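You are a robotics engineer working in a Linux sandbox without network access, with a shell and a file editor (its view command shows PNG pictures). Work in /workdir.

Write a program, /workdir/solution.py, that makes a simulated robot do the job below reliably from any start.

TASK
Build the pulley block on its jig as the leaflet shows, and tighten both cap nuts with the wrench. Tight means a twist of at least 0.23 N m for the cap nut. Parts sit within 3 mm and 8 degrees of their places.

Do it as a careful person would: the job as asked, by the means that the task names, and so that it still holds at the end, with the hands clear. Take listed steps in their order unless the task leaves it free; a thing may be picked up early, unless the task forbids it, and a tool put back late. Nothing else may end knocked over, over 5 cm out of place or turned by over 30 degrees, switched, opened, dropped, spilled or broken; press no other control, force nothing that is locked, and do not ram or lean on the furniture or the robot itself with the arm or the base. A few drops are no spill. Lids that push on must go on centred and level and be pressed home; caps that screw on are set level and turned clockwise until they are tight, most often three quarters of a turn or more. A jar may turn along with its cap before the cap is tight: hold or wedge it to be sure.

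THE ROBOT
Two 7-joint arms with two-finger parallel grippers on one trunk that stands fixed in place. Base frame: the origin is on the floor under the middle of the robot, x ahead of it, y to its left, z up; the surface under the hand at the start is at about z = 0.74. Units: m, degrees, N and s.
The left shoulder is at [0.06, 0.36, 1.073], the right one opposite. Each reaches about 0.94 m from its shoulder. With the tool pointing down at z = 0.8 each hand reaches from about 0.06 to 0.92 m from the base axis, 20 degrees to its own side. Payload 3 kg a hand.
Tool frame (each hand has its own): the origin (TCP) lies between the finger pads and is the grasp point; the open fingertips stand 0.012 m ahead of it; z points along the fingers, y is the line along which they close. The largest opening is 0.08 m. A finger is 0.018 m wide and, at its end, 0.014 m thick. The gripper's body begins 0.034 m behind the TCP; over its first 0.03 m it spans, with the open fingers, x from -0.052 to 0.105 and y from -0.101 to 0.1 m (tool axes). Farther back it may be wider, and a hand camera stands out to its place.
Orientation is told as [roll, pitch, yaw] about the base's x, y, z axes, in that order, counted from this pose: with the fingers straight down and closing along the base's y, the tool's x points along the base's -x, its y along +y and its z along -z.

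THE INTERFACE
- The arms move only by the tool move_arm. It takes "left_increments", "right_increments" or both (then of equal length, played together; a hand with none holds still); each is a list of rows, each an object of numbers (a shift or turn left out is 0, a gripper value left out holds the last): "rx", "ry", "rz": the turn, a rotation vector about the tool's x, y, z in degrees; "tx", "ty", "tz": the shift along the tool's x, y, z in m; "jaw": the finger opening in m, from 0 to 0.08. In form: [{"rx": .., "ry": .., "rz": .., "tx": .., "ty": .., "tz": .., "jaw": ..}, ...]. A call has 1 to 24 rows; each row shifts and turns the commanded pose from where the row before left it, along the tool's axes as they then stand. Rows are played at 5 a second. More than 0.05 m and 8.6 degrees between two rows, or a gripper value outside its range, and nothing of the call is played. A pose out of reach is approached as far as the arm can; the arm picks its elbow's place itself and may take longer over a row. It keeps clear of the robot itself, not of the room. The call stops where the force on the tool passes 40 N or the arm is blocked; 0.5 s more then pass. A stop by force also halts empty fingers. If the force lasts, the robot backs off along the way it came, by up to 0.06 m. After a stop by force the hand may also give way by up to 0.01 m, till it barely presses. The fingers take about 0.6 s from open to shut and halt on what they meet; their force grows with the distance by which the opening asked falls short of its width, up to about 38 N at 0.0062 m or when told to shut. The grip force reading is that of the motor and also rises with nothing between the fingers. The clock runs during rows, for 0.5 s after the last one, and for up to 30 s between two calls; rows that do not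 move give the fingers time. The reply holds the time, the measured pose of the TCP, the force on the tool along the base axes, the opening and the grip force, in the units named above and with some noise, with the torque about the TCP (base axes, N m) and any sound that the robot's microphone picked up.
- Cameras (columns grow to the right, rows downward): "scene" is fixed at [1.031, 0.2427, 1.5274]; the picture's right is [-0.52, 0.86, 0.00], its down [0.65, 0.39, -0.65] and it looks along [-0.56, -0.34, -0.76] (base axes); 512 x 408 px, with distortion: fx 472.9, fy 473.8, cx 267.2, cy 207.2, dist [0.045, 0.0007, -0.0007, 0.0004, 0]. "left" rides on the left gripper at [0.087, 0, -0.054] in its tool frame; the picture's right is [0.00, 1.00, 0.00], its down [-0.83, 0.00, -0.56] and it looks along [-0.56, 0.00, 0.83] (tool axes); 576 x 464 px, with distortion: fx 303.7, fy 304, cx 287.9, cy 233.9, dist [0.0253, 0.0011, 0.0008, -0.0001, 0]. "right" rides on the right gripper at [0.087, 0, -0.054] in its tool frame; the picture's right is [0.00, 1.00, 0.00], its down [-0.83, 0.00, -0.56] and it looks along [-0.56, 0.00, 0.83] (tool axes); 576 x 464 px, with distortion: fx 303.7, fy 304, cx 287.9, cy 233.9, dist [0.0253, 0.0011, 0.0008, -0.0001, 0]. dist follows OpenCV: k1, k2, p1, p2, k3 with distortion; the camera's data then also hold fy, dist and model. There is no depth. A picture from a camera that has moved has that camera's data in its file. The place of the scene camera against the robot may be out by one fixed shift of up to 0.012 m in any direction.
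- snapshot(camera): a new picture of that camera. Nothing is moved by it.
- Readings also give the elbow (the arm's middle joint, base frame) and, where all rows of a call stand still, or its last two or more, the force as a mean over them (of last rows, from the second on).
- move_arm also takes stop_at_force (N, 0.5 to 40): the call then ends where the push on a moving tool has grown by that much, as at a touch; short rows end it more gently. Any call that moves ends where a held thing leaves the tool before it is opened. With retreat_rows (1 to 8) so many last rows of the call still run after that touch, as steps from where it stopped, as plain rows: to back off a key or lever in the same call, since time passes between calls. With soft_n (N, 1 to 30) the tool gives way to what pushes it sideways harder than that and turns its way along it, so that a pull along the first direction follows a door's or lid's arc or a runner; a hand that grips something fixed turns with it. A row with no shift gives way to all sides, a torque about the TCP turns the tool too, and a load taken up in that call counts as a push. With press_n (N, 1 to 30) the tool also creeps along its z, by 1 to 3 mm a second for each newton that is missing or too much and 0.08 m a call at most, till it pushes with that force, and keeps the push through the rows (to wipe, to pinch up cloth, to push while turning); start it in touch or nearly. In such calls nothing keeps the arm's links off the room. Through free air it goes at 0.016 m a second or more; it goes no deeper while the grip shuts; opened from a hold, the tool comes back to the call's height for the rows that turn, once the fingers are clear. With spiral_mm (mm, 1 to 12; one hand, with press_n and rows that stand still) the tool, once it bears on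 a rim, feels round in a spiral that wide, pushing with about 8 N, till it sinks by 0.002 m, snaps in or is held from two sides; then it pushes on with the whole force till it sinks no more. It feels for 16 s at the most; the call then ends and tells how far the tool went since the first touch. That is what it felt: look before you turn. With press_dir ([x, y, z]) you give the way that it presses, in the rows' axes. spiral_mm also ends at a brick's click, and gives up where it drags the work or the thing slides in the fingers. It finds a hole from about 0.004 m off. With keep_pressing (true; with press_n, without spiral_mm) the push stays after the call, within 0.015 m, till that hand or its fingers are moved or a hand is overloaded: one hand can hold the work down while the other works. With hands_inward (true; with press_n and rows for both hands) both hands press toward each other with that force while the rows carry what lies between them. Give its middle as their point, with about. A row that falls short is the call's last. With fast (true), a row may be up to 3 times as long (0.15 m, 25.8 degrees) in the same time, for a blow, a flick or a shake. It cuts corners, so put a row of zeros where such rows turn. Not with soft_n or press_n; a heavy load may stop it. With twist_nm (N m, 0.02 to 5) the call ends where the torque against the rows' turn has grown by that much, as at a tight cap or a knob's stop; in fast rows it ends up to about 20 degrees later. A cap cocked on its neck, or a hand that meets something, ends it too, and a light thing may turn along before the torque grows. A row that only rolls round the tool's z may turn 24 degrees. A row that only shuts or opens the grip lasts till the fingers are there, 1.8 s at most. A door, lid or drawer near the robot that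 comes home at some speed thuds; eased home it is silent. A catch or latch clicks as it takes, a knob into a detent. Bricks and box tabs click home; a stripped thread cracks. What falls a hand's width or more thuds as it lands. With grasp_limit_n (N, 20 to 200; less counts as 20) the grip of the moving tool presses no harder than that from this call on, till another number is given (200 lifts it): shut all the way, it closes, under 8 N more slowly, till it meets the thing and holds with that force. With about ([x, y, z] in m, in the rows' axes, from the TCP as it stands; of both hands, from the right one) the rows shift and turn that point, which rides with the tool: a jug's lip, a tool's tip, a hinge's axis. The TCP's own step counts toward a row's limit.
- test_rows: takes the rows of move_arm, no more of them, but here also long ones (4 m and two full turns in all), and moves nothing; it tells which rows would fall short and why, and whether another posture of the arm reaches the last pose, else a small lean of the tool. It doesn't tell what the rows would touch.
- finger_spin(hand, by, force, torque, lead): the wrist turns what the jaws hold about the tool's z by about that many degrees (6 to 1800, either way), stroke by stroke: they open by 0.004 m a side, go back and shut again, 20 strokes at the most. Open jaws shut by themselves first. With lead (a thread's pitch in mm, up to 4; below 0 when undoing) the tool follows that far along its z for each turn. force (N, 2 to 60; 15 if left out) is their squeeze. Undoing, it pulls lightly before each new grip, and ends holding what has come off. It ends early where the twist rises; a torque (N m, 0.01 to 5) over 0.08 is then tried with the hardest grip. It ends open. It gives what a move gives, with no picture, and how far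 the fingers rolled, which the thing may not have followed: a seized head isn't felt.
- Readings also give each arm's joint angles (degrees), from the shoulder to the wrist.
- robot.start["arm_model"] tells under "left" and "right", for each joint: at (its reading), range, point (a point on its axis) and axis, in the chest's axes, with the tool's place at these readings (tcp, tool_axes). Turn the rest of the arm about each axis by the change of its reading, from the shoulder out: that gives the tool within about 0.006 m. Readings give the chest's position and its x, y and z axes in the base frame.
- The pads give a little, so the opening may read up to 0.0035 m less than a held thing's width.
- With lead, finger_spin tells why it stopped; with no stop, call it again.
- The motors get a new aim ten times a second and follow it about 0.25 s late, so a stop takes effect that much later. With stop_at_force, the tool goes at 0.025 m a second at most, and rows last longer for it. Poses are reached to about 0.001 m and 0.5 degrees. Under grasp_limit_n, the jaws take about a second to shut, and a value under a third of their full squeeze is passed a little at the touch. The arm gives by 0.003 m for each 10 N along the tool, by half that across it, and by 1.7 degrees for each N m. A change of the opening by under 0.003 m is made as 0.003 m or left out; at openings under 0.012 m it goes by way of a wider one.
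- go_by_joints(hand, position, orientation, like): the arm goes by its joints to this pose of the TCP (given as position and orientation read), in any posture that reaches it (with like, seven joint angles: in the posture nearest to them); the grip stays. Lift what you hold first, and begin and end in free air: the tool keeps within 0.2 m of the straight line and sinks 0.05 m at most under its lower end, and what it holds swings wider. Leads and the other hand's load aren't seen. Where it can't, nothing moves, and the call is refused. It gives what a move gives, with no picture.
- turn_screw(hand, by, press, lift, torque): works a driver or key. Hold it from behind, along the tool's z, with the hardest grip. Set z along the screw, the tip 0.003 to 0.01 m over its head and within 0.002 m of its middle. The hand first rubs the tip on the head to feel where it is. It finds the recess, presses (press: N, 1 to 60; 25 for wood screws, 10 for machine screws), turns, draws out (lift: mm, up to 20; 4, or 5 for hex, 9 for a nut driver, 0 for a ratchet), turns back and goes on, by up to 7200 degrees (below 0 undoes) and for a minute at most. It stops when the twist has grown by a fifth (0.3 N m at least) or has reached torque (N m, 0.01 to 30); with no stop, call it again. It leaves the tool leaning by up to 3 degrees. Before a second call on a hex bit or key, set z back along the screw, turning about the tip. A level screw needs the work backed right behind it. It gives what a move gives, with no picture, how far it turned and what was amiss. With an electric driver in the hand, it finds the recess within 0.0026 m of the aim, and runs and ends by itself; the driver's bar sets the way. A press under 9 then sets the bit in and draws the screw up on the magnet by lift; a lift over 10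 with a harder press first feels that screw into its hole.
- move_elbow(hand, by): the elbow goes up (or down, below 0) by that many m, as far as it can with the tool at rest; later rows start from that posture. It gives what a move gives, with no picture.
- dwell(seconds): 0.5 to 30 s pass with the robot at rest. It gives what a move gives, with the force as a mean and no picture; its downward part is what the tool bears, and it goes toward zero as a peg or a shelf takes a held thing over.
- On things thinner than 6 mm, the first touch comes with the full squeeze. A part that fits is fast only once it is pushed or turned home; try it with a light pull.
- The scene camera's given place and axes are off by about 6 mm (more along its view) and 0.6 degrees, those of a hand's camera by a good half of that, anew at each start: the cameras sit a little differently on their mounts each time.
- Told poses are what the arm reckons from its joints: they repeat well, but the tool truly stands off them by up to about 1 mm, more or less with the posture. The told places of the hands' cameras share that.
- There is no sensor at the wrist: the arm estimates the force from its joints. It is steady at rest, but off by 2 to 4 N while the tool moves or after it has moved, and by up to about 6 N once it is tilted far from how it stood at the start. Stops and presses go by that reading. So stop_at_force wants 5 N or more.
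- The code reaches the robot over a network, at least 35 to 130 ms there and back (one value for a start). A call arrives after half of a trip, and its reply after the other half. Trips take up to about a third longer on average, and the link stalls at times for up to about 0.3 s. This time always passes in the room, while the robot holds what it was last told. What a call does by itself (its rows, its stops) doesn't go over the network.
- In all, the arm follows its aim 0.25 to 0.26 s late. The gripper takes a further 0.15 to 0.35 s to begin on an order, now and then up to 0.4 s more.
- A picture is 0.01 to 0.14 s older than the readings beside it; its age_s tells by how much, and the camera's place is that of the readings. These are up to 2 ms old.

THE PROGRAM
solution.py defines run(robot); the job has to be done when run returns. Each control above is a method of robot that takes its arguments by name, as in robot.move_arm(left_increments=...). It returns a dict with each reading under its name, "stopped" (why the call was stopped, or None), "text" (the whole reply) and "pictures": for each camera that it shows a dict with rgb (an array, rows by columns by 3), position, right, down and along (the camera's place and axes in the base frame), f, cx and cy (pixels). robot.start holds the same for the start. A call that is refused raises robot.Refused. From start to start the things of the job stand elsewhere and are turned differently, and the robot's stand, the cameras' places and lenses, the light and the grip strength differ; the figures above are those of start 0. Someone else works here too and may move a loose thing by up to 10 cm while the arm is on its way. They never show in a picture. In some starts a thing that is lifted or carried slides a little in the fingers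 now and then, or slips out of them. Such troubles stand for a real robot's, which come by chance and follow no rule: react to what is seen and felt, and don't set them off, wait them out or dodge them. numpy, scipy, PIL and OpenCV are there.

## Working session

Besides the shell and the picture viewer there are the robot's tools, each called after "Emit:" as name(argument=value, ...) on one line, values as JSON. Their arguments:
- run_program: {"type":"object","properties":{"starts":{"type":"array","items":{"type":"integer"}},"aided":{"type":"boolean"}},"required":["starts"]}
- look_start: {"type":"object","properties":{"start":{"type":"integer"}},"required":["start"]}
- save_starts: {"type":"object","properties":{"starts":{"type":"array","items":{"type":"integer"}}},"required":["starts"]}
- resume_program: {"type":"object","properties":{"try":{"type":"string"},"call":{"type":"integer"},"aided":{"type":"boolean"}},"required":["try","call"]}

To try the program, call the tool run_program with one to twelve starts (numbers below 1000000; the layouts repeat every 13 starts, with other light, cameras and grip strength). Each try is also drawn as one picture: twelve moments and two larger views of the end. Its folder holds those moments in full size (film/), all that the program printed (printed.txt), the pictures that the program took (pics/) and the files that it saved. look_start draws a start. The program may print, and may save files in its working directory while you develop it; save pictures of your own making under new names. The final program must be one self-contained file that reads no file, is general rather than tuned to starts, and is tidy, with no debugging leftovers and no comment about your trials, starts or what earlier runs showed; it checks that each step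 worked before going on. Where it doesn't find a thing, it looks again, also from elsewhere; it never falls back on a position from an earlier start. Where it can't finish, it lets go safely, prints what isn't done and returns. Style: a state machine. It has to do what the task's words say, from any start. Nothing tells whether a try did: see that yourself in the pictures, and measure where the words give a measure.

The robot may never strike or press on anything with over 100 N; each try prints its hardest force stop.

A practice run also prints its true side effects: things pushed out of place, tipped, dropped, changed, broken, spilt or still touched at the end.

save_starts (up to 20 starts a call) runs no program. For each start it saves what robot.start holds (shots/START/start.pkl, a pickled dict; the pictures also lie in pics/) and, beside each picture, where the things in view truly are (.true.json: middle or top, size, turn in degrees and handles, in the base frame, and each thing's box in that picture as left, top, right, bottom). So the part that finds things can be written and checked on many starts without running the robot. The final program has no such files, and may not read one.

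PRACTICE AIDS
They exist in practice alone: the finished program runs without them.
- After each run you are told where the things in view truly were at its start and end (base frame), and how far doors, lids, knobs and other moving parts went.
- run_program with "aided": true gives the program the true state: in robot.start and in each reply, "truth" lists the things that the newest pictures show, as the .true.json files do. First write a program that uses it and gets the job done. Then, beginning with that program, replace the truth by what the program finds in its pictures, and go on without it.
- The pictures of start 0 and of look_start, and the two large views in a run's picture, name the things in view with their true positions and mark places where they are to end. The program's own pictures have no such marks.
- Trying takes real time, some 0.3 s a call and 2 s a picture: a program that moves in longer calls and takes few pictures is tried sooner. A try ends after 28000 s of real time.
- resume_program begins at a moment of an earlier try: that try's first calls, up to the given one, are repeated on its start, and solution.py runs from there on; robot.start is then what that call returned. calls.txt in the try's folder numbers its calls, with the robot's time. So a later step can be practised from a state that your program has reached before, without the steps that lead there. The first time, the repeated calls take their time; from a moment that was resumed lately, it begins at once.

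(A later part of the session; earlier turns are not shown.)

```bash
cd /workdir && cat src/c_vision.py src/d_finding.py
```

```text
# ---------------------------------------------------------------------------
# Pictures, and fitting shapes to their edges
# ---------------------------------------------------------------------------

SIGHT_STEPS = 0.7 * MM * 1.22 ** np.arange(27)


class View:
    """A picture and the pose of its camera."""

    def __init__(self, picture, camera, tool=None, opening=None):
        self.rgb = np.asarray(picture["rgb"], np.float32)
        self.smooth = cv2.GaussianBlur(self.rgb, (0, 0), 0.8)
        self.size = np.array(self.rgb.shape[1::-1])
        self.focal = np.array([picture["f"], picture.get("fy", picture["f"])], float)
        self.centre = np.array([picture["cx"], picture["cy"]], float)
        self.lens = np.array(picture.get("dist", np.zeros(5)), float)
        self.camera, self.tool, self.opening = camera, tool, opening

    def pixels(self, points):
        """Where points that are given in the camera's frame show."""
        flat = np.clip(points[..., :2] / np.maximum(points[..., 2:], 1e-3), -3, 3)
        x, y = flat[..., 0], flat[..., 1]
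        k1, k2, p1, p2, k3 = self.lens
        r2 = x * x + y * y
        gain = 1 + r2 * (k1 + r2 * (k2 + r2 * k3))
        bent = np.stack([x * gain + 2 * p1 * x * y + p2 * (r2 + 2 * x * x),
                         y * gain + 2 * p2 * x * y + p1 * (r2 + 2 * y * y)], -1)
        return bent * self.focal + self.centre

    def project(self, points):
        return self.pixels(apply(inverse(self.camera), points))

    def on_level(self, pixels, height):
        """The points at this height that show at these pixels."""
        flat = (np.asarray(pixels, float) - self.centre) / self.focal
        rays = np.concatenate([flat, np.ones_like(flat[..., :1])], -1)
        for _ in range(4):
            rays[..., :2] += flat - (self.pixels(rays) - self.centre) / self.focal
        rays = rays @ self.camera[:3, :3].T
        eye = self.camera[:3, 3]
        return eye + rays * ((height - eye[2]) / np.minimum(rays[..., 2:], -1e-3))

    def inside(self, pixels, border=3):
        return np.all((pixels > border) & (pixels < self.size - 1 - border), axis=-1)

    def fingers(self):
        return [] if self.tool is None else fingers_at(self.tool, self.opening)

    @cached_property
    def contrast(self):
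        """For each pixel, how the colour changes: the terms xx, xy, yy."""
        dx, dy = (cv2.Sobel(self.smooth, -1, *order) / 8 for order in ((1, 0), (0, 1)))
        return np.dstack([np.sum(a * b, -1) for a, b in ((dx, dx), (dx, dy), (dy, dy))])

    @cached_property
    def grain(self):
        """The change of colour per pixel that noise and wood grain make."""
        return float(np.sqrt(np.median(self.contrast[..., 0] + self.contrast[..., 2]))) + 0.3

    @cached_property
    def colours(self):
        """For each class of colour, how surely each pixel is of it; the wood is the reference."""
        logs = np.log(self.smooth + 10)
        tones = np.dstack([logs[..., 0] - logs[..., 1], logs[..., 2] - logs[..., 1], logs.mean(-1)])
        warmth = tones[..., 0] - tones[..., 1]
        woody = (warmth > 0.3) & (warmth < 0.85) & (tones[..., 0] < 0.35)
        red, blue, light = np.moveaxis(tones - np.median(tones[woody] if woody.any() else tones,
                                                         axis=0), -1, 0)
        wood = ramp(np.hypot(red, blue), 0.24, 0.12)
        plain = cv2.erode(np.float32(wood > 0.1), np.ones((3, 3)))
        near, far = (light - cv2.GaussianBlur(light * plain, (0, 0), blur)
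                     / (cv2.GaussianBlur(plain, (0, 0), blur) + 0.01) for blur in (7, 20))
        grey = ramp(blue - red, 0.13, 0.3) * ramp(blue - red, 1.1, 0.8)
        return {"wood": wood * ramp(far, -0.85, -0.55),
                "light wood": plain * ramp(near, 0.05, 0.2),
                "grey": grey,
                "pale": grey * ramp(far, -0.45, -0.2),
                "dark": ramp(blue - red, 0.05, 0.2) * ramp(far, -0.1, -0.4),
                "yellow": ramp(-blue, 0.1, 0.3) * ramp(red, 0.6, 0.45),
                "red": ramp(red, 0.35, 0.55)}

    def silhouette(self, bodies, grow=2):
        """A mask of where these bodies (shape, pose) show."""
        mask = np.zeros(self.rgb.shape[:2], np.uint8)
        for shape, pose in bodies:
            for corners in shape.corners:
                outline = cv2.convexHull(self.project(apply(pose, corners)).astype(np.int32))
                cv2.fillConvexPoly(mask, outline, 1)
        return cv2.dilate(mask, np.ones((2 * grow + 1,) * 2, np.uint8)) > 0


def ramp(values, zero, one):
    return np.clip((values - zero) / (one - zero), 0, 1).astype(np.float32)


def sample(image, pixels):
    count = pixels.size // 2
    rows = np.resize(pixels.astype(np.float32), (count // 1000 + 1, 1000, 2))
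    values = cv2.remap(image, rows, None, cv2.INTER_LINEAR, borderMode=cv2.BORDER_REPLICATE)
    return values.reshape(-1, *image.shape[2:])[:count].reshape(pixels.shape[:-1] + image.shape[2:])


def hidden(points, eye, bodies, depth=0.3 * MM):
    """Which points have one of the bodies (shape, pose) between them and the eye."""
    sight = points[:, None] + unit(eye - points)[:, None] * SIGHT_STEPS[:, None]
    covered = np.zeros(len(points), bool)
    for shape, pose in bodies:
        covered |= (shape.distance(apply(inverse(pose), sight), 2 * MM) < -depth).any(1)
    return covered


def visible_edges(view, shape, pose, screens=()):
    """Edge points in sight (shape's frame), their pixels and their normals in the picture."""
    eye = view.camera[:3, 3]
    points, ways = shape.edges(apply(inverse(pose), eye))
    placed = apply(pose, points)
    pixels = view.project(placed)
    runs = view.project(apply(pose, points + ways * MM)) - pixels
    keep = view.inside(pixels) & (np.linalg.norm(runs, axis=1) > 0.1)
    keep[keep] = ~hidden(placed[keep], eye, [(shape, pose)])
    keep[keep] = ~hidden(placed[keep], eye, screens, depth=0.0)
    return points[keep], pixels[keep], unit(runs[keep, ::-1] * [1, -1])


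def scan(view, shape, poses, screens=()):
    """How well the shape's edges lie on the picture's, at each of some similar poses."""
    points, _, normals = visible_edges(view, shape, poses[len(poses) // 2], screens)
    if len(points) < 8:
        return np.zeros(len(poses))
    skip = len(points) // 120 + 1
    points, (x, y) = points[::skip], normals[::skip].T.astype(np.float32)
    pixels = view.pixels(apply((inverse(view.camera) @ poses).astype(np.float32),
                               points.astype(np.float32)))
    xx, xy, yy = np.moveaxis(sample(view.contrast, pixels), -1, 0)
    across = np.maximum(xx * x * x + 2 * xy * x * y + yy * y * y, 0)
    excess = np.maximum(np.sqrt(across) - np.sqrt(np.maximum(xx + yy - across, 0)), 0)
    return np.mean(excess / (excess + 2 * view.grain), axis=1)


def nearest_edges(view, pixels, normals, span):
    """For each pixel: how far along its normal the picture has an edge, and how clear that is."""
    steps = np.arange(-span - 1.5, span + 1.6, 0.5)
    lines = pixels[:, None] + normals[:, None] * steps[:, None]
    beside = normals[:, None, ::-1] * [1.2, -1.2]
    colours = sum(sample(view.smooth, lines + k * beside) for k in (-1, 0, 1)) / 3
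    change = np.linalg.norm(colours[:, 2:] - colours[:, :-2], axis=-1)
    before, middle, after = change[:, :-2], change[:, 1:-1], change[:, 2:]
    clear = middle ** 2 / (middle ** 2 + (3 * view.grain) ** 2)
    merit = np.sqrt(middle) * clear * np.exp(-0.5 * (steps[2:-2] / (0.6 * span)) ** 2)
    merit *= (middle >= before) & (middle >= after)
    best = np.arange(len(pixels)), merit.argmax(1)
    bend = np.maximum(2 * middle[best] - before[best] - after[best], 1e-6)
    offsets = steps[2:-2][best[1]] + np.clip(0.25 * (after[best] - before[best]) / bend, -0.5, 0.5)
    return offsets, clear[best] * (merit[best] > 0)


def fit(arrange, spread, spans=(6, 4, 3, 2, 2)):
    """Finds the parameters with which shapes lie on the edges of pictures.

    arrange(parameters) lists (view, camera, shape, pose, screens); spread tells how far each
    parameter may be from zero. Returns the parameters and the share of edges that were found.
    """
    spread = np.asarray(spread, float)
    free = np.flatnonzero(spread)
    values, share = np.zeros(len(spread)), 0.0
    for span in spans:
        found = []
        for view, camera, shape, pose, screens in arrange(values):
            view.camera = camera
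            points, pixels, normals = visible_edges(view, shape, pose, screens)
            offsets, clear = (nearest_edges(view, pixels, normals, span) if len(points)
                              else np.zeros((2, 0)))
            found.append((points, normals, np.sum(pixels * normals, 1) + offsets, clear))
        clear = np.concatenate([entry[3] for entry in found])
        if len(clear) < 8:
            return values, 0.0

        def misses(trial):
            return np.concatenate([
                np.sum(view.pixels(apply(inverse(camera) @ pose, points)) * normals, 1) - aims
                for (view, camera, _, pose, _), (points, normals, aims, _)
                in zip(arrange(trial), found)])

        miss = misses(values)
        slopes = np.stack([(misses(values + 0.01 * row) - miss) / 0.01
                           for row in np.diag(spread)[free]], 1)
        step = np.zeros(len(free))
        for width in (span, span / 2, span / 3, span / 3):
            weights = clear / (1 + ((miss + slopes @ step) / width) ** 2) ** 2
            step = -np.linalg.solve(slopes.T * weights @ slopes + np.eye(len(free)),
                                    slopes.T @ (weights * miss) + values[free] / spread[free])
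        values[free] += step * spread[free]
        share = float(np.mean(clear * np.exp(-0.5 * (miss + slopes @ step) ** 2)))
    return values, share


def locate(views, shape, pose, search, spread, axes=np.eye(3), screens=(), liking=0.0, pivot=None):
    """Finds a shape near a pose: first on a grid that reaches as far as `search`, then finely.

    Both `search` and `spread` are a shift and a turn in these axes, about the pivot or else the
    shape's middle; `liking` favours the given pose. Returns the pose and the share of edges found.
    """
    middle = np.mean(shape.bounds, axis=0)
    frame = pose_of(axes, apply(pose, middle) if pivot is None else pivot)
    rest = inverse(frame) @ pose
    screens = [[*view.fingers(), *screens] for view in views]
    if np.any(search):
        gap = 2 * min(np.linalg.norm(view.camera[:3, 3] - frame[:3, 3]) / view.focal[0]
                      for view in views)
        angle = min(np.degrees(1.3 * gap / np.linalg.norm(shape.hull - middle, axis=1).max()), 6)
        steps = grid_of(search, [gap] * 3 + [angle] * 3)
        poses = frame @ steps_as_poses(steps)
        scores = sum(scan(view, shape, poses @ rest, cover) for view, cover in zip(views, screens))
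        scores = scores * (1 - liking * np.linalg.norm(steps / np.add(search, 1e-9), axis=1))
        frame = poses[np.argmax(scores)]
    step, share = fit(lambda step: [(view, view.camera, shape, nudged(frame, step) @ rest, cover)
                                    for view, cover in zip(views, screens)], spread, (4, 3, 2, 2))
    return nudged(frame, step) @ rest, share


# ---------------------------------------------------------------------------
# Finding things on the table
# ---------------------------------------------------------------------------

AREA = np.array([[0.1, -0.7], [1.25, 0.6]])     # the corners of the region that is mapped
MOSAIC_CELL = 2 * MM
SMALL = 25 * MM         # a small part extends less than this from its middle


def round_kernel(across):
    return cv2.getStructuringElement(cv2.MORPH_ELLIPSE, (across, across))


def value_at(grid, points, cell=MOSAIC_CELL):
    """What a map holds under these points."""
    cells = ((points[..., :2] - AREA[0].astype(np.float32)) / cell + 0.5).astype(np.int32)
    return grid[np.clip(cells[..., 1], 0, grid.shape[0] - 1),
                np.clip(cells[..., 0], 0, grid.shape[1] - 1)]


def in_frame(frame, grid):
    """The x and y of a level grid's cells in another frame."""
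    x, y = np.moveaxis((grid - frame[:2, 3]) @ frame[:2, :2], -1, 0)
    return x, y


class Mosaic:
    """Several views laid over each other, as a map of the table."""

    GRID = np.float32(np.dstack(np.meshgrid(*(np.arange(*ends, MOSAIC_CELL) for ends in AREA.T))))

    def __init__(self, views, screens=()):
        self.views, self.screens, self.layouts = views, [], {}
        self.clear = [np.float32(~view.silhouette(view.fingers())) for view in views]
        self.cover(screens)

    def cover(self, bodies):
        """Leaves out what these bodies hide."""
        self.screens += bodies
        for view, clear in zip(self.views, self.clear):
            clear[view.silhouette(bodies)] = 0

    def layout(self, level):
        """For each view, where it shows the cells at this level, and how much it counts."""
        if level not in self.layouts:
            points = np.dstack([self.GRID, np.full_like(self.GRID[..., 0], TABLE + level)])
            self.layouts[level] = []
            for view in self.views:
                seen = apply(inverse(view.camera).astype(np.float32), points)
                pixels = view.pixels(seen).astype(np.float32)
                self.layouts[level].append((pixels, view.inside(pixels) / np.sum(seen ** 2, -1) ** 2))
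        return self.layouts[level]

    def map(self, colour, level, unseen=0.0):
        total, weights = 1e-3 * unseen, 1e-3
        for view, clear, (pixels, weight) in zip(self.views, self.clear, self.layout(level)):
            weight = weight * sample(clear, pixels)
            total, weights = total + weight * sample(view.colours[colour], pixels), weights + weight
        return total / weights

    def bare(self, places, level):
        """For places at a level: whether any view sees past them to the wood."""
        points = np.concatenate([places, np.full_like(places[..., :1], TABLE + level)], -1)
        past = False
        for view, clear in zip(self.views, self.clear):
            pixels = view.project(points)
            wood = cv2.erode(view.colours["wood"] * clear, np.ones((3, 3)))
            past = past | (view.inside(pixels) & (sample(wood, pixels) > 0.7))
        return past

    def matches(self, shape, rest, colour, level, yaws, allowed=1.0, least=0.3, most=6, alone=False):
        """The likeliest poses (and their scores) of a shape of one colour that rests so.

        The shape has to stand out from what is around it; if it is alone, that is wood.
        """
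        inner = self.map(colour, level)
        maps = inner, 1 - self.map("wood", level, unseen=1.0) if alone else inner
        stencils = footprint(shape, rest)
        half = len(stencils[0]) // 2
        best, best_yaw = np.zeros((2, *inner.shape))
        for yaw in yaws:
            turning = cv2.getRotationMatrix2D((half, half), -float(yaw), 1)
            inside, around = (cv2.filter2D(layer, -1, cv2.warpAffine(stencil, turning, stencil.shape))
                              for layer, stencil in zip(maps, stencils))
            score = (inside - around) * allowed
            best_yaw[score > best] = yaw
            best = np.maximum(best, score)
        found = []
        while len(found) < most and best.max() > least:
            cell = np.unravel_index(best.argmax(), best.shape)
            pose = shift(*self.GRID[cell], TABLE) @ turn(z=best_yaw[cell]) @ rest
            found.append((pose, float(best[cell])))
            cv2.circle(best, (int(cell[1]), int(cell[0])), max(int(half * 0.8), 7), 0, -1)
        return found

    def views_of(self, shape, pose, count=3):
        """The nearest views that show most of a shape."""
        points = apply(pose, shape.hull[::len(shape.hull) // 40 + 1])
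        merits = []
        for view, clear in zip(self.views, self.clear):
            pixels = view.project(points)
            shown = np.mean(view.inside(pixels) * sample(clear, pixels))
            merits.append(shown ** 3 / np.linalg.norm(view.camera[:3, 3] - points.mean(0)))
        order = np.argsort(merits)[::-1][:count]
        return [self.views[k] for k in order if merits[k] >= 0.4 * merits[order[0]]]


def footprint(shape, rest):
    """Two stencils: what a resting shape covers, and a band around that."""
    points = apply(rest, shape.hull)
    half = int(np.linalg.norm(points[:, :2], axis=1).max() / MOSAIC_CELL) + 6
    x, y = np.meshgrid(*[np.arange(-half, half + 1) * MOSAIC_CELL] * 2)
    gaps = np.min([shape.distance(apply(inverse(rest), np.dstack([x, y, np.full_like(x, z)])))
                   for z in np.linspace(points[:, 2].min(), points[:, 2].max(), 9)[1:-1]], axis=0)
    return [np.float32(mask / mask.sum()) for mask in (gaps < 0, (gaps > 3 * MM) & (gaps < 9 * MM))]


def level_search(reach, angle):
    return [reach, reach, 0, 0, 0, angle]


def about_middle(shape, pose, yaw):
    """The pose turned about the vertical through the shape's middle."""
    middle = apply(pose, np.mean(shape.bounds, axis=0))
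    return shift(*middle) @ turn(z=yaw) @ shift(*-middle) @ pose


def labels_in_front(view, jig):
    """The jig's pose, or the one half a turn from it: whichever puts the labels where they show."""
    spots = np.array([[x, -38, 8.5] for x in (-54, -44, -28, -18, 18, 28, 44, 54)]) * MM
    return max((jig, jig @ turn(z=180)),
               key=lambda pose: sample(view.smooth, view.project(apply(pose, spots))).mean())


def find_jig(views):
    """The jig's pose, roughly: a yellow plate with a base, labels and studs. Or None."""
    found = []
    for view in views:
        for seed, _ in Mosaic([view]).matches(PLATE, EYE, "yellow", 24 * MM, range(0, 180, 8),
                                              least=0.2, most=3):
            pose, share = locate([view], JIG, seed, level_search(9 * MM, 8), level_search(3 * MM, 3))
            found.append((labels_in_front(view, pose), share))
    pose, share = max(found, key=lambda entry: entry[1], default=(None, 0))
    return pose if share > 0.52 else None


def find_leaflet(mosaic, jig):
    """The pose of the leaflet, a pale sheet whose foot runs behind the jig. Or None."""
    x, y = in_frame(jig, mosaic.GRID)
    behind = (np.hypot(x, y) < 0.27) & (y > 0.03)
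    yaws = heading(jig[:, 0]) + np.arange(-40, 41, 2)
    for seed, _ in mosaic.matches(LEAFLET_FOOT, EYE, "grey", 6 * MM, yaws, behind, 0.15, most=1):
        return locate(mosaic.views, LEAFLET, seed, [0, 8 * MM, 0, 0, 0, 1.5], level_search(4 * MM, 1),
                      seed[:3, :3], mosaic.screens)[0]
    return None


def calibrate(views, jig):
    """Finds how the camera sits on the hand, and the jig, from views of the jig and the fingers.

    Returns the mount, the jig's pose and the share of the edges that were found.
    """
    marks = [finger_marks(view.opening) for view in views]
    shifts = steps_as_poses(grid_of([7 * MM, 7 * MM, 15 * MM, 0, 0, 0], [0.8 * MM] * 2 + [MM] * 4))
    scores = 0
    for view, mark in zip(views, marks):
        view.camera = view.tool @ CAMERA_MOUNT
        scores = scores + scan(view, mark, view.camera @ shifts @ inverse(CAMERA_MOUNT))
    mount = CAMERA_MOUNT @ inverse(shifts[np.argmax(scores)])
    for view in views:
        view.camera = view.tool @ mount
    jig = locate(views[:2], JIG, jig, level_search(40 * MM, 4), level_search(3 * MM, 3))[0]
    jig = labels_in_front(views[0], jig)

    def arrange(values):
        cameras = [view.tool @ nudged(mount, values[:6]) for view in views]
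        return ([(view, camera, JIG, nudged(jig, values[6:12]), view.fingers())
                 for view, camera in zip(views, cameras)]
                + [(view, camera, mark, view.tool @ shift(*values[12:]), ())
                   for view, camera, mark in zip(views, cameras, marks)])

    values, share = fit(arrange, [2 * MM] * 3 + [0.5] * 3 + level_search(2 * MM, 2) + [0.5 * MM] * 3)
    return nudged(mount, values[:6]), nudged(jig, values[6:12]), share


def find_table(mosaic, jig):
    """A mask of the table top: it ends where the wood ends, in front of the jig and to its sides."""
    x, y = in_frame(jig, mosaic.GRID)
    wood = mosaic.map("wood", 0.0, unseen=-1.0)

    def up_to_edge(along, band):
        counted = band & (wood > -0.01) & (along > 0)
        bins = np.rint(along[counted] / (4 * MM)).astype(int)
        shares = np.r_[np.bincount(bins, wood[counted]) / (np.bincount(bins) + 1e-6), np.zeros(45)]
        ahead = np.lib.stride_tricks.sliding_window_view(shares[30:], 14).max(1)
        return along < (28 + np.argmax(ahead < 0.55)) * 4 * MM

    front = up_to_edge(-y, abs(x) < 0.3)
    return front & up_to_edge(x, front & (y < 0.05)) & up_to_edge(-x, front & (y < 0.05))


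def refine(views, kind, pose, screens, reach, angle):
    """Fits a part that rests near this pose. Returns its pose and the share of its edges found."""
    turns = 0 if kind.period == 0 and tilt_of(pose) < 45 else 1
    pose, share = locate(views, kind.shape, pose, level_search(reach, angle * turns),
                         [3 * MM, 3 * MM, *kind.play, 4 * turns],
                         turn(z=heading(pose[:, 0]))[:3, :3], screens)
    return shift(z=max(TABLE - apply(pose, kind.shape.hull)[:, 2].min(), 0)) @ pose, share


def colouring(views, kind, pose, screens):
    """How much of a part's outline its colour fills, and how much wood is around it, at best."""
    shares = [(0.0, 0.0)]
    for view in views:
        free = ~view.silhouette([*screens, *view.fingers()])
        inner, near, far = (view.silhouette([(kind.shape, pose)], grow) for grow in (0, 3, 7))
        if (inner & free).any() and (far & ~near & free).any():
            shares.append((view.colours[kind.colour][inner & free].mean(),
                           view.colours["wood"][far & ~near & free].mean()))
    return np.max(shares, axis=0)


def best_fit(views, kind, pose, screens, reach):
    """Like refine(), for a part of which only the outline is known so far."""
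    yaws = range(0, 360, 30) if kind is nut else (0, 180) if kind is wrench else (0,)
    starts = [shift(z=rise) @ about_middle(kind.shape, pose, yaw)
              for yaw in yaws for rise in (0, *kind.rises)]
    angle = 15 if kind.reach < SMALL else 5
    return max((refine(views, kind, start, screens, reach, angle) for start in starts),
               key=lambda entry: entry[1])


def sightings(mosaic, kind, allowed, count, least):
    """The parts of a kind that the mosaic shows, the clearest first.

    At least this share of the edges has to show, and more where there isn't wood all around.
    """
    found = []
    for rest in kind.rests:
        rest = shift(*-Part(kind, rest).middle[:2]) @ rest
        yaws = np.arange(0, 360 if kind.period == 360 else 180,
                         min(np.degrees(6 * MM / kind.reach), 30)) if kind.shows_yaw(rest) else [0]
        for seed, score in mosaic.matches(kind.shape, rest, kind.colour, kind.level, yaws, allowed, 0.22,
                                          count + (3 if kind.reach < SMALL else 1), alone=True):
            views = mosaic.views_of(kind.shape, seed)
            pose, share = best_fit(views, kind, seed, mosaic.screens, 9 * MM)
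            fill, wood = colouring(views, kind, pose, mosaic.screens)
            part = Part(kind, pose)
            if share > least + max(0.95 - wood, 0) / 2 and fill > 0.3 and value_at(allowed, part.middle):
                found.append((1.5 * share + score / 2 + wood, part))
    return [part for _, part in sorted(found, key=lambda entry: -entry[0])]


def find_parts(mosaic, kinds, allowed):
    """Looks for one part for each of these kinds, and covers in the mosaic those it finds."""
    parts = []
    for kind in filter(kinds.count, KINDS):
        if kind.reach < SMALL:
            bulky = np.uint8(mosaic.map("wood", 8 * MM, unseen=1.0) < 0.5)
            allowed = allowed & (cv2.dilate(cv2.erode(bulky, np.ones((17, 17))), np.ones((21, 21))) == 0)
        chosen = []
        for part in sightings(mosaic, kind, allowed, kinds.count(kind), kind.far_share):
            if all(np.linalg.norm(part.middle - other.middle) > 0.018 for other in parts + chosen):
                chosen.append(part)
        chosen = chosen[:kinds.count(kind)]
        mosaic.cover([part.body for part in chosen])
        parts += chosen
    return parts


def strange_heights(mosaic, allowed, unknown=False):
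    """A map of the heights of what the mosaic shows and has not covered.

    What the views cannot see over, and ground that is unknown, is taken to slope up like a leaflet.
    """
    strange = allowed & (mosaic.map("wood", 0.0, unseen=1.0) < 0.4) & ~mosaic.bare(mosaic.GRID, 0.0)
    strange = cv2.morphologyEx(np.uint8(strange), cv2.MORPH_OPEN, round_kernel(5)) > 0
    heights = np.zeros(strange.shape, np.float32)
    for level in np.arange(6, 61, 6) * MM:
        heights[strange] = level
        strange[strange] = ~mosaic.bare(mosaic.GRID[strange], level)
    inward = cv2.distanceTransform(np.uint8(strange | unknown), cv2.DIST_L2, 5) * MOSAIC_CELL
    return np.maximum(cv2.dilate(heights, round_kernel(3)),
                      np.minimum(LEAFLET_SLOPE * inward, LEAFLET_TOP))


def leaflet_heights(leaflet, margin, mosaic=None):
    """A map of the leaflet's slope. It goes on to both sides, except where the table is bare."""
    x, y = in_frame(leaflet, Mosaic.GRID)
    heights = (y > -margin) * np.minimum(6 * MM + LEAFLET_SLOPE * (y + margin), LEAFLET_TOP)
    if mosaic is not None:
        columns = np.arange(-0.7, 0.7, MOSAIC_CELL)
        strip = np.dstack(np.meshgrid(columns, np.arange(0, 0.05, MOSAIC_CELL)))
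        bare = mosaic.bare(strip @ leaflet[:2, :2].T + leaflet[:2, 3], 0.0).mean(0) > 0.8
        heights *= np.interp(x, columns, ~ndimage.binary_erosion(bare, iterations=2)) > 0
    return heights.astype(np.float32)


def board_heights(jig):
    """A map of the room to leave for the board at the back of the bench, which the leaflet hides."""
    x, y = in_frame(jig, Mosaic.GRID)
    return np.float32((y > 0.31) & (x < 0.08)) * BOARD_TOP


def find_in_hand(view, kind, hold, screens=()):
    """The tool's pose in the frame of the part it holds, and the share of edges found.

    One picture hardly tells how far off a small part is, so it counts as unmoved unless it shows
    in another place.
    """
    shape, expected, axes = kind.shape, view.tool @ inverse(hold), view.tool[:3, :3]
    search, spread = (([0] * 6, [0.1 * MM, 0.3 * MM, 0.3 * MM, 0.5, 0.5, 1]) if kind.reach < SMALL
                      else ([0, MM, 0, 0, 0, 1.5], [1.5 * MM, 0.3 * MM, MM, 1.5, 1.5, 1]))
    pose, share = locate([view], shape, expected, search, spread, axes, screens, liking=0.05)
    slipped, better = locate([view], shape, expected, [12 * MM, 0, 12 * MM, 0, 18, 0],
                             [2 * MM, 0.3 * MM, 2 * MM, 3, 3, 3], axes, screens, liking=0.05)
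    moved = view.project(apply(slipped, shape.hull)) - view.project(apply(pose, shape.hull))
    if better > share + 0.06 and np.linalg.norm(moved, axis=1).mean() > 2.5:
        pose, share = slipped, better
    return inverse(pose) @ view.tool, share


def find_pivoted(view, kind, hold, screens):
    """Like find_in_hand(), for the wrench on a nut: there it can only pivot between the pads."""
    expected = view.tool @ inverse(hold)
    pads = apply(expected, [apply(hold, BITE * UP)[0], 0, 0])
    pose, share = locate([view], kind.shape, expected, [0, 0, 0, 0, 10, 2],
                         [0.5 * MM, 0.3 * MM, 0.1 * MM, 1, 2, 1], view.tool[:3, :3], screens, 0.05, pads)
    return inverse(pose) @ view.tool, share


def find_on_stud(views, kind, seat, screens):
    """A part that sits on its stud at or above its seat: its pose, and the share of edges found."""
    half = max(TABLE + STUD_TOP - seat[2, 3], 0) / 2
    turns = {0: 0, 60: 30, 180: 0, 360: 12}[kind.period]
    return locate(views, kind.shape, shift(z=half) @ seat, [0, 0, half + 2 * MM, 0, 0, turns],
                  [0.7 * MM, 0.7 * MM, 2 * MM, 1.5, 1.5, 3 * bool(kind.period)], screens=screens)


def find_through_ring(view, pose, wrench_pose):
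    """The pose of a nut that sits on its stud at any yaw, from a look through the wrench's ring."""
    return locate([view], NUT, pose, [MM, MM, 0, 0, 0, 30], [MM, MM, 0.2 * MM, 0, 0, 3],
                  screens=[(WRENCH, wrench_pose)], liking=0.1)[0]
```

```bash
cd /workdir && cat src/e_arm.py src/f_bench.py src/g_plan.py
```

```text
# ---------------------------------------------------------------------------
# The arms
# ---------------------------------------------------------------------------

CAMERA_MOUNT = pose_of(np.array([[0, -0.82708, -0.56208], [1, 0, 0], [0, -0.56208, 0.82708]]),
                       (0.0875, 0, -0.054))
WIDE_OPEN = 0.08
TOUCH_N = 6.5
CRUISE = 55 * MM        # the least height at which anything is moved across the table
ROWS_PER_CALL = 24
LINK_RADIUS = 0.07
AROUND_LINK = unit(np.array([way for way in itertools.product((-1, 0, 1), (-1, 0, 1), (-1, 0))
                             if any(way)], float)) * LINK_RADIUS


class Hindered(Exception):
    """A move ended early: the hand met something, or lost what it held."""


def told_camera(picture):
    axes = np.column_stack([picture["right"], picture["down"], picture["along"]])
    return pose_of(Rotation.from_matrix(axes).as_matrix(), picture["position"])


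def lean_and_yaw(tools):
    """Splits the turn of tool poses into a yaw and a lean (a level rotation vector) after it."""
    ahead = tools[:, :3, 2]
    lean = unit(np.cross(-UP, ahead)) * np.degrees(np.arccos(np.clip(-ahead[:, 2:], -1, 1)))
    back = Rotation.from_rotvec(-lean, degrees=True).apply(-tools[:, :3, 0])
    return lean, np.degrees(np.arctan2(back[:, 1], back[:, 0]))


def paced(poses, pace=0.035):
    """Poses, one a row, that follow a path, speeding up and slowing down softly."""
    steps = np.array([step_between(*pair) for pair in zip(poses, poses[1:])])
    efforts = np.maximum(np.linalg.norm(steps[:, :3], axis=1) / pace,
                         np.linalg.norm(steps[:, 3:], axis=1) / 8) + 1e-9
    ends = np.cumsum(efforts)
    for count in itertools.count(1):
        speeds = np.minimum(np.minimum(np.arange(count) + 1, count - np.arange(count)) / 4, 1)
        if speeds.sum() >= ends[-1]:
            break
    marks = np.cumsum(speeds) / speeds.sum() * ends[-1]
    index = np.minimum(np.searchsorted(ends, marks), len(steps) - 1)
    shares = 1 - (ends[index] - marks) / efforts[index]
    return [nudged(poses[k], steps[k] * share) for k, share in zip(index, shares)]


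class Chain:
    """An arm's joints, for telling which poses it reaches with its elbow up."""

    def __init__(self, model, chest):
        self.at, self.range = np.array(model["at"]), np.array(model["range"])
        self.points = apply(chest, model["point"])
        self.axes = unit(np.array(model["axis"]) @ chest[:3, :3].T)
        self.tool = chest @ pose_of(np.array(model["tool_axes"]).T, model["tcp"])
        self.mirror = np.sign(self.axes[0, 2])

    def forward(self, angles):
        """The tool's poses, and a point and the axis of every joint."""
        poses, points, axes = np.tile(EYE, (len(angles), 1, 1)), [], []
        for point, axis, change in zip(self.points, self.axes, (angles - self.at).T):
            points.append(poses[:, :3, :3] @ point + poses[:, :3, 3])
            axes.append(poses[:, :3, :3] @ axis)
            joint = steps_as_poses(np.c_[np.zeros((len(angles), 3)), np.outer(change, axis)])
            joint[:, :3, 3] = point - joint[:, :3, :3] @ point
            poses = poses @ joint
        return poses @ self.tool, np.stack(points, 1), np.stack(axes, 1)

    def balls(self, angles):
        """The middles of balls that fill the upper arm, the elbow, the forearm and the wrist."""
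        tools, points, axes = self.forward(angles)
        shoulder, _, upper, elbow, _, wrist, flange = points.transpose(1, 0, 2)
        forearm = axes[:, 4] * np.sign(np.sum(axes[:, 4] * (wrist - elbow), 1, keepdims=True))
        bulge = unit(np.cross(flange - wrist, tools[:, :3, 2]))
        return np.stack([upper + share * (shoulder - upper) for share in (0.1, 0.35)]
                        + [elbow + side * axes[:, 3] for side in (-0.055, 0, 0.055)]
                        + [wrist - back * forearm + side * bulge for back, side in
                           ((0.31, 0), (0.23, 0), (0.16, 0.03), (0.08, 0.07), (0, 0.07), (0, 0))], 1)

    def overlap(self, angles, relief):
        """How deep the links would be in what stands on the table."""
        return relief.under(self.balls(angles)[:, :, None] + AROUND_LINK, roomy=True).max((1, 2))

    def bearing(self, tools):
        way = tools[:, :2, 3] - self.points[0, :2]
        return np.degrees(np.arctan2(way[:, 1], way[:, 0]))

    def stretch(self, places):
        return np.linalg.norm(places - self.points[0, :2], axis=-1)

    def wrist_roll(self, tools):
        """About where the last joint stands at these poses."""
        middle = self.range[6].mean()
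        return middle + wrap(self.mirror * (self.bearing(tools) - lean_and_yaw(tools)[1]) - middle)

    def solve(self, tools):
        """For each pose: how awkward it is (inf out of reach), and the joints' angles."""
        angles = np.tile([0.0, 25, 0, 110, 0, 45, 0], (len(tools), 1))
        angles[:, 0], angles[:, 6] = self.mirror * self.bearing(tools), self.wrist_roll(tools)
        guess, free = angles[:, 6].copy(), [0, 1, 3, 4, 5, 6]
        for _ in range(12):
            poses, points, axes = self.forward(angles)
            turns = Rotation.from_matrix(tools[:, :3, :3] @ poses[:, :3, :3].transpose(0, 2, 1))
            miss = np.c_[tools[:, :3, 3] - poses[:, :3, 3], 0.2 * turns.as_rotvec()]
            slopes = np.dstack([np.cross(axes, poses[:, None, :3, 3] - points), 0.2 * axes])[:, free]
            step = np.linalg.solve(slopes @ slopes.transpose(0, 2, 1) + 2e-4 * np.eye(6),
                                   slopes @ miss[..., None])[..., 0]
            angles[:, free] += np.degrees(step / np.maximum(1, 2 * abs(step).max(1))[:, None])
            angles[:, 3] = np.maximum(angles[:, 3], self.range[3, 0])
        room = np.minimum(angles - self.range[:, 0], self.range[:, 1] - angles).min(1)
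        room = np.minimum(room, np.minimum(guess - self.range[6, 0], self.range[6, 1] - guess))
        cost = (np.maximum(35 - room, 0) / 20) ** 2
        cost[(room < 10) | (np.linalg.norm(miss, axis=1) > MM)] = np.inf
        return cost, angles


class Arm:
    """One arm with its hand and camera."""

    def __init__(self, robot, side, readings):
        self.robot, self.side, self.readings = robot, side, readings
        chest = pose_of(np.array(readings["chest axes"]).T, readings["chest position"])
        self.chain = Chain(readings["arm_model"][side], chest)
        self.home = shift(0.27, 0.5 if side == "left" else -0.5, 1.15) @ DOWN
        self.mount = CAMERA_MOUNT
        self.jig = None     # the jig's pose as this arm reckons it

    def read(self, name):
        return self.readings[f"{self.side}_{name}"]

    @property
    def tool(self):
        axes = Rotation.from_euler("xyz", self.read("orientation"), degrees=True).as_matrix()
        return pose_of(axes, self.read("position")) @ DOWN

    @property
    def opening(self):
        return self.read("width")

    def call(self, control, **arguments):
        """Uses a control of the robot and returns why it stopped, if it did."""
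        self.readings.update(getattr(self.robot, control)(**arguments))
        return self.readings["stopped"]

    def play(self, rows, **options):
        """Plays rows of any number. False if they were stopped on the way."""
        return not any(self.call("move_arm", **{f"{self.side}_increments": rows[k:k + ROWS_PER_CALL]},
                                 **options) for k in range(0, len(rows), ROWS_PER_CALL))

    def follow(self, poses, jaw=None, jaw_row=0, **options):
        """Takes the tool through these poses, one a row. False if it was stopped on the way."""
        steps = [step_between(first, second) for first, second in zip([self.tool, *poses], poses)]
        rows = [dict(zip(("tx", "ty", "tz", "rx", "ry", "rz"), map(float, step))) for step in steps]
        if jaw is not None:
            rows[jaw_row]["jaw"] = float(min(jaw, WIDE_OPEN))
        return self.play(rows + [{}, {}], **options)

    def slide(self, goal, pace=8 * MM, **options):
        """A short, straight move. False if it was stopped on the way."""
        step = step_between(self.tool, goal)
        count = int(max(np.linalg.norm(step[:3]) / pace, np.linalg.norm(step[3:]) / 3)) + 1
        return self.follow([nudged(self.tool, step * k / count) for k in range(1, count + 1)],
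                           **options)

    def rise(self, by, **options):
        return self.slide(shift(z=by) @ self.tool, **options)

    def feel(self, height, pace=2.5 * MM):
        """Lowers the tool to a height, or until it touches. Returns how far above that it ended."""
        self.rise(height - self.tool[2, 3], pace=pace, stop_at_force=TOUCH_N)
        return self.tool[2, 3] - height

    def is_at(self, goal, within, angle):
        miss = step_between(self.tool, goal)
        return np.linalg.norm(miss[:3]) < within and np.linalg.norm(miss[3:]) < angle

    def settle(self, goal):
        """Goes to a pose near by, and makes up for the friction in the joints."""
        for _ in range(4):
            if self.is_at(goal, 0.3 * MM, 0.4) or not self.slide(goal):
                break
        if not self.is_at(goal, 1.5 * MM, 1.5):
            raise Hindered("the hand does not come to rest at its goal")

    def route(self, goal):
        """Closely spaced poses on the direct way to the goal, within the wrist's range."""
        ends = np.array([self.tool, goal])
        leans, yaws = lean_and_yaw(ends)
        rolls = np.array([self.read("joint angles")[6], self.chain.wrist_roll(ends)[1]])
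        likely = self.chain.bearing(ends) - self.chain.mirror * rolls
        yaws = likely + wrap(yaws - likely)
        count = int(max(apart(*ends) / (8 * MM), abs(yaws[1] - yaws[0]) / 3,
                        np.linalg.norm(leans[1] - leans[0]) / 3)) + 2
        turns = np.zeros((count, 6))
        turns[:, 5] = np.linspace(*yaws, count)
        moves = np.c_[np.linspace(*ends[:, :3, 3], count), np.linspace(*leans, count)]
        return steps_as_poses(moves) @ steps_as_poses(turns) @ DOWN

    def travel(self, goal, relief, load=np.zeros((0, 3)), jaw=None):
        """Goes up, across and down to the goal, keeping the hand and its load over everything."""
        poses = self.route(goal)
        points = np.vstack([hand_points(self.opening, self.opening if jaw is None else jaw), load])
        lowest = apply(poses, points)[..., 2].min(1)
        needed = np.maximum(relief.lift(poses, points, roomy=True) + 8 * MM,
                            TABLE + CRUISE - lowest)
        angles = self.chain.solve(poses + np.maximum(needed, 0)[:, None, None] * (shift(z=1) - EYE))[1]
        needed += np.clip(2 * self.chain.overlap(angles, relief), 0, 0.12)
        count = np.arange(len(poses))
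        ahead = np.maximum(abs(count - count[:, None]) - 2, 0) * 6 * MM
        poses[:, 2, 3] += np.maximum((needed - ahead).max(1), 0)
        rising, across, sinking = map(paced, ([self.tool, poses[0]], poses, [poses[-1], goal]))
        if not self.follow(rising + across + sinking, jaw, len(rising)):
            raise Hindered(self.readings["stopped"])
        self.raise_elbow()
        if not self.is_at(goal, 6 * MM, 4):
            raise Hindered("the hand fell short of its goal")

    def raise_elbow(self):
        """Brings the elbow back up where it has wandered to one side."""
        cost, angles = self.chain.solve(self.tool[None])
        sag = self.chain.forward(angles)[1][0, 3, 2] - self.read("elbow")[2]
        if np.isfinite(cost[0]) and sag > 0.03:
            self.call("move_elbow", hand=self.side, by=float(sag))

    def set_jaw(self, opening):
        self.play([{"jaw": float(min(opening, WIDE_OPEN))}, {}, {}, {}])

    def look(self):
        picture = self.robot.snapshot(camera=self.side)["pictures"][self.side]
        axes = told_camera(picture)[:3, :3] @ CAMERA_MOUNT[:3, :3].T
        tool = pose_of(Rotation.from_matrix(axes).as_matrix(), self.read("position"))
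        return View(picture, tool @ self.mount, tool, self.opening)


# ---------------------------------------------------------------------------
# What stands where
# ---------------------------------------------------------------------------

class Relief:
    """The heights of everything on the table, for keeping the hands clear of it."""

    def __init__(self, ground, bodies):
        ground = ground.repeat(round(MOSAIC_CELL / MM), 0).repeat(round(MOSAIC_CELL / MM), 1)
        heights = np.zeros_like(ground)
        solids = [apply(pose, corners) for shape, pose in bodies for corners in shape.corners]
        for points in sorted(solids, key=lambda points: points[:, 2].max()):
            outline = cv2.convexHull(np.rint((points[:, :2] - AREA[0]) / MM).astype(np.int32))
            cv2.fillConvexPoly(heights, outline, float(points[:, 2].max() - TABLE))
        heights = np.maximum(heights, ground)
        self.tight, self.roomy = (
            TABLE + cv2.dilate(heights + (heights > 0) * np.float32(over), round_kernel(across))
            for over, across in ((1 * MM, 3), (6 * MM, 15)))

    def under(self, points, roomy=False):
        """How far each point lies under the top of what stands there."""
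        return value_at(self.roomy if roomy else self.tight, points, MM) - points[..., 2]

    def lift(self, tools, points, roomy=False):
        """How far each pose has to be raised so that all these points of the hand are clear."""
        return np.concatenate([
            self.under(apply(some, np.float32(points)), roomy).max(1)
            for some in np.array_split(np.float32(tools), len(tools) // 200 + 1)]).astype(float)


class Bench:
    """What is known of the table: the jig, the parts, and the heights of all else."""

    def __init__(self, jig, leaflet):
        self.jig, self.leaflet = jig, leaflet
        self.ground = np.maximum(leaflet_heights(leaflet, 30 * MM), board_heights(jig))
        self.top = self.rails = np.zeros_like(self.ground)
        self.loose, self.mounted = [], []

    def move_jig(self, jig):
        for part in self.mounted:
            part.pose = jig @ inverse(self.jig) @ part.pose
        self.jig = jig

    def with_mounted(self, parts):
        """The bench as it will be once these parts are on the jig."""
        later = copy.copy(self)
        later.mounted = self.mounted + parts
        return later

    def assembly(self, without=None):
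        return [(JIG, self.jig)] + [part.body for part in self.mounted if part is not without]

    def bodies(self, without=None):
        return self.assembly(without) + [part.body for part in self.loose if part is not without]

    def relief(self, without=None):
        return Relief(self.ground, self.bodies(without))

    def update(self, views, kinds, allowed):
        """Maps the table anew from these views, looking for one loose part of each kind listed."""
        mosaic = Mosaic(views, self.assembly())
        leaflet = find_leaflet(mosaic, self.jig)
        self.leaflet = self.leaflet if leaflet is None else leaflet
        self.top = find_table(mosaic, self.jig)
        in_front = in_frame(self.leaflet, mosaic.GRID)[1] < 0
        self.loose = find_parts(mosaic, kinds, self.top & in_front & allowed)
        slope = leaflet_heights(self.leaflet, 2 * MM, mosaic)
        unseen = sum(weight for _, weight in mosaic.layout(0.0)) == 0
        strange = strange_heights(
            mosaic, self.top & (leaflet_heights(self.leaflet, 6 * MM, mosaic) == 0),
            unseen & (in_frame(self.jig, mosaic.GRID)[1] > 0.1) & (slope == 0))
        self.ground = np.max([slope, strange, board_heights(self.jig)], axis=0)
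        self.rails = mosaic.map("light wood", RAIL_HEIGHT)
        self.top &= ~unseen

    def update_around(self, part, views):
        """Corrects the heights around a part from views of it."""
        distance = np.linalg.norm(Mosaic.GRID - part.middle[:2], axis=-1)
        allowed = self.top & (in_frame(self.leaflet, Mosaic.GRID)[1] < -6 * MM)
        heights = strange_heights(Mosaic(views, self.bodies()), allowed & (distance < 0.1))
        heights = np.where(self.ground > 0, np.minimum(self.ground, heights), heights)
        self.ground = np.where(allowed & (distance < 0.06), heights, self.ground)

    def free_poses(self, kind, arms):
        """Some of the poses in which a part can lie on bare wood, mostly on handy spots."""
        bare = (self.top & (cv2.blur(self.rails, (3, 3)) < 0.3)
                & (self.relief().tight[::2, ::2] < TABLE + MM))
        room = cv2.distanceTransform(np.uint8(bare), cv2.DIST_L2, 5) * MOSAIC_CELL
        spots = Mosaic.GRID[::10, ::10][room[::10, ::10] > 0.025]
        stretch = np.max([arm.chain.stretch(spots) for arm in arms], axis=0)
        costs = (np.linalg.norm(spots - self.jig[:2, 3], axis=1) + 2 * np.maximum(stretch - 0.72, 0)
                 - 5 * np.minimum(value_at(room, spots), 0.06))
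        lying = np.array([turn(z=yaw) @ shift(*-Part(kind, rest).middle[:2]) @ rest
                          for rest in kind.rests for yaw in ALL_ROUND])
        poses = np.array([shift(*spot, TABLE) @ lying for spot in spots]).reshape(-1, 4, 4)
        poses = poses[np.argsort(costs.repeat(len(lying)) + CHANCE.uniform(0, 0.3, len(poses)))]
        outlines = apply(np.float32(poses), np.float32(kind.shape.hull[::5]))
        return poses[value_at(room, outlines).min(1) > 0.016][:500]


# ---------------------------------------------------------------------------
# Planning: where to look from, how to take a part, and how to set it down
# ---------------------------------------------------------------------------

PLAY = 9 * MM           # by how much the fingers open wider than what they take
PITCHES = np.arange(-45, 46, 7.5)
ROLLS = 0, -7, 7, -14, 14, -21, 21


@dataclass(eq=False)
class Target:
    """Where a part is to go."""
    poses: np.ndarray           # any of these will do
    leeway: float = 10 * MM     # how far above its pose the part may be let go
    firm: bool = False          # whether it takes a firm grip
    swing: tuple = (0,)         # the yaws through which the part has to pass there
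    load: np.ndarray = None     # the points of the part that have to stay clear of things


@dataclass(eq=False)
class Pick:
    arm: Arm
    tool: np.ndarray
    grip: Grip
    firm: bool
    cost: float


def awkwardness(arm, tools, relief, headroom=0.0):
    """How hard the arm finds each pose: inf if it is out of reach or a link would hit something."""
    cost, angles = arm.chain.solve(tools)
    if headroom:
        cost = np.maximum(cost, arm.chain.solve(shift(z=headroom) @ tools)[0])
    hand = apply(tools, np.array([[0, 0, 0], [0, 0, -0.2]]))[..., None, :2]
    other_arm = np.array([arm.home[:2, 3], arm.chain.points[0, :2]]) * [1, -1]
    crowded = np.linalg.norm(hand - other_arm, axis=-1).min((1, 2)) < 0.29
    return np.where(crowded | (arm.chain.overlap(angles, relief) > 0), np.inf, cost)


def viewpoint(arm, target, distance, relief, yaw, pitch):
    """The pose from which an arm best sees a point, and its cost.

    The wishes are a distance, a yaw from the arm's bearing, and a pitch that steepens the view.
    """
    options = np.array(list(itertools.product(range(-75, 181, 15), range(-30, 31, 15), (1, 1.3, 1.7))))
    bearing = arm.chain.bearing(shift(*target)[None])[0]
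    tools = np.array([turn(z=bearing + arm.chain.mirror * a) @ DOWN @ turn(y=b) for a, b, _ in options])
    aims = apply(CAMERA_MOUNT, np.outer(options[:, 2] * distance, turn(x=5)[:3, 2]))
    tools[:, :3, 3] = target - np.einsum("nij,nj->ni", tools[:, :3, :3], aims)
    cost = awkwardness(arm, tools, relief) + abs(options - [yaw, pitch, 1]) @ [1 / 40, 1 / 20, 4]
    cost[relief.lift(tools, hand_points(WIDE_OPEN), roomy=True) > -12 * MM] = np.inf
    return tools[np.argmin(cost)], cost.min()


def camera_gap(arm, kind, hold):
    """How near a held part comes to the hand's camera, which shows nothing that is too near."""
    return np.linalg.norm(kind.shape.hull - (hold @ arm.mount)[:3, 3], axis=1).min()


def loose_grips(part):
    """Grips from all sides for a small part, which then turns as the fingers shut on it."""
    for yaw in ALL_ROUND if part.kind.reach < SMALL else ():
        frame = inverse(part.pose) @ shift(*part.middle) @ turn(z=yaw)
        width = np.ptp(apply(inverse(frame), part.kind.shape.hull)[:, 1])
        yield Grip(frame, width, 3.5, False, width - 8 * MM)


def picks(arms, part, bench, firm):
    """The ways in which the arms can take a part, the best first."""
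    relief, others = bench.relief(), bench.relief(without=part)
    found = []
    for grip in (*part.kind.grips, *loose_grips(part)):
        frame = part.pose @ grip.frame
        slant = abs(90 - tilt_of(frame @ turn(x=90)))
        if slant > 20 or (firm and not grip.firm):
            continue
        leans = np.array(list(itertools.product(ROLLS[:1] if firm or part.kind.period == 0 else ROLLS,
                                                PITCHES)))
        upright = shift(*frame[:3, 3]) @ turn(z=heading(frame[:, 1]) - 90) @ DOWN
        tools = np.array([upright @ turn(x=roll) @ turn(y=pitch) @ shift(z=-BITE)
                          for roll, pitch in leans])
        points = hand_points(grip.width + PLAY)
        lifts = relief.lift(tools, points)
        tools[:, 2, 3] += np.clip(lifts + 1.5 * MM, 0, np.maximum(lifts, 5.5 * MM))
        tips = apply(tools, hand_points(grip.width + PLAY, grip.width)[len(HAND_BULK):])
        on_rails = value_at(bench.rails, tips) * (tips[..., 2] < TABLE + RAIL_HEIGHT + MM)
        costs = (grip.cost + slant / 5 + abs(leans) @ [1 / 7, 1 / 20] + 0.05 * on_rails.sum(1)
                 + (others.lift(tools, points, roomy=True) > 2 * MM))
        found += [(tool, grip, grip.firm and roll == 0, cost) for tool, (roll, _), cost, lift
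                  in zip(tools, leans, costs, lifts) if lift < 6 * MM]
    if not found:
        return []
    tools = np.array([entry[0] for entry in found])
    ways = [Pick(arm, tool, grip, is_firm, cost + extra) for arm in arms
            for (tool, grip, is_firm, cost), extra in zip(found, awkwardness(arm, tools, relief, 0.08))
            if np.isfinite(extra) and camera_gap(arm, part.kind, inverse(part.pose) @ tool) > 0.032]
    return sorted(ways, key=lambda way: way.cost)


def placings(arm, hold, width, target, relief):
    """The ways to set a held part down, the best first: cost, the part's pose, how far above it.

    `hold` is the tool's pose in the part's frame.
    """
    leans = 180 - tilt_of(target.poses @ hold)
    poses, costs = target.poses[leans < 62], leans[leans < 62] / 20
    if not len(poses):
        return []
    points = hand_points(width, width + PLAY)
    if target.load is not None:
        points = np.vstack([points, apply(inverse(hold), target.load)])
    lifts = np.zeros(len(poses))
    for yaw in target.swing:
        tools = poses @ turn(z=yaw) @ hold
        lifts = np.maximum(lifts, relief.lift(tools, points))
        tools[:, 2, 3] += lifts
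        costs += (awkwardness(arm, tools, relief, 0.07)
                  + (relief.lift(tools, HAND_BULK, roomy=True) > 0)) / len(target.swing)
    costs += np.where(lifts <= target.leeway, lifts / 0.02, np.inf)
    return [(costs[k], poses[k], lifts[k]) for k in np.argsort(costs) if np.isfinite(costs[k])]


def direct_pick(ways, part, target, relief):
    """Of these ways to take a part, the best after which it can go straight to its target.

    Its cost then includes that of setting the part down. None if there is no such way.
    """
    best = None
    for way in ways:
        if best and way.cost >= best.cost:
            break
        if way.firm or not target.firm:
            ends = placings(way.arm, inverse(part.pose) @ way.tool, way.grip.width, target, relief)
            if ends and (best is None or way.cost + ends[0][0] < best.cost):
                best = replace(way, cost=way.cost + ends[0][0])
    return best


def stopover(ends, arms, part, target, bench):
    """Of these ways to lay a part down, the pose from which a new grip best takes it to its target."""
    relief = bench.relief(without=part)
    best, least = ends[0][1], np.inf
    for count, (cost, pose, _) in enumerate(sorted(ends, key=lambda end: end[0] + CHANCE.uniform(0, 4))):
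        moved = Part(part.kind, pose)
        way = direct_pick(picks(arms, moved, bench, target.firm), moved, target, relief)
        if way and cost + way.cost < least:
            best, least = pose, cost + way.cost
        if least < 1.5 + count / 6 or count > 60:
            break
    return best
```

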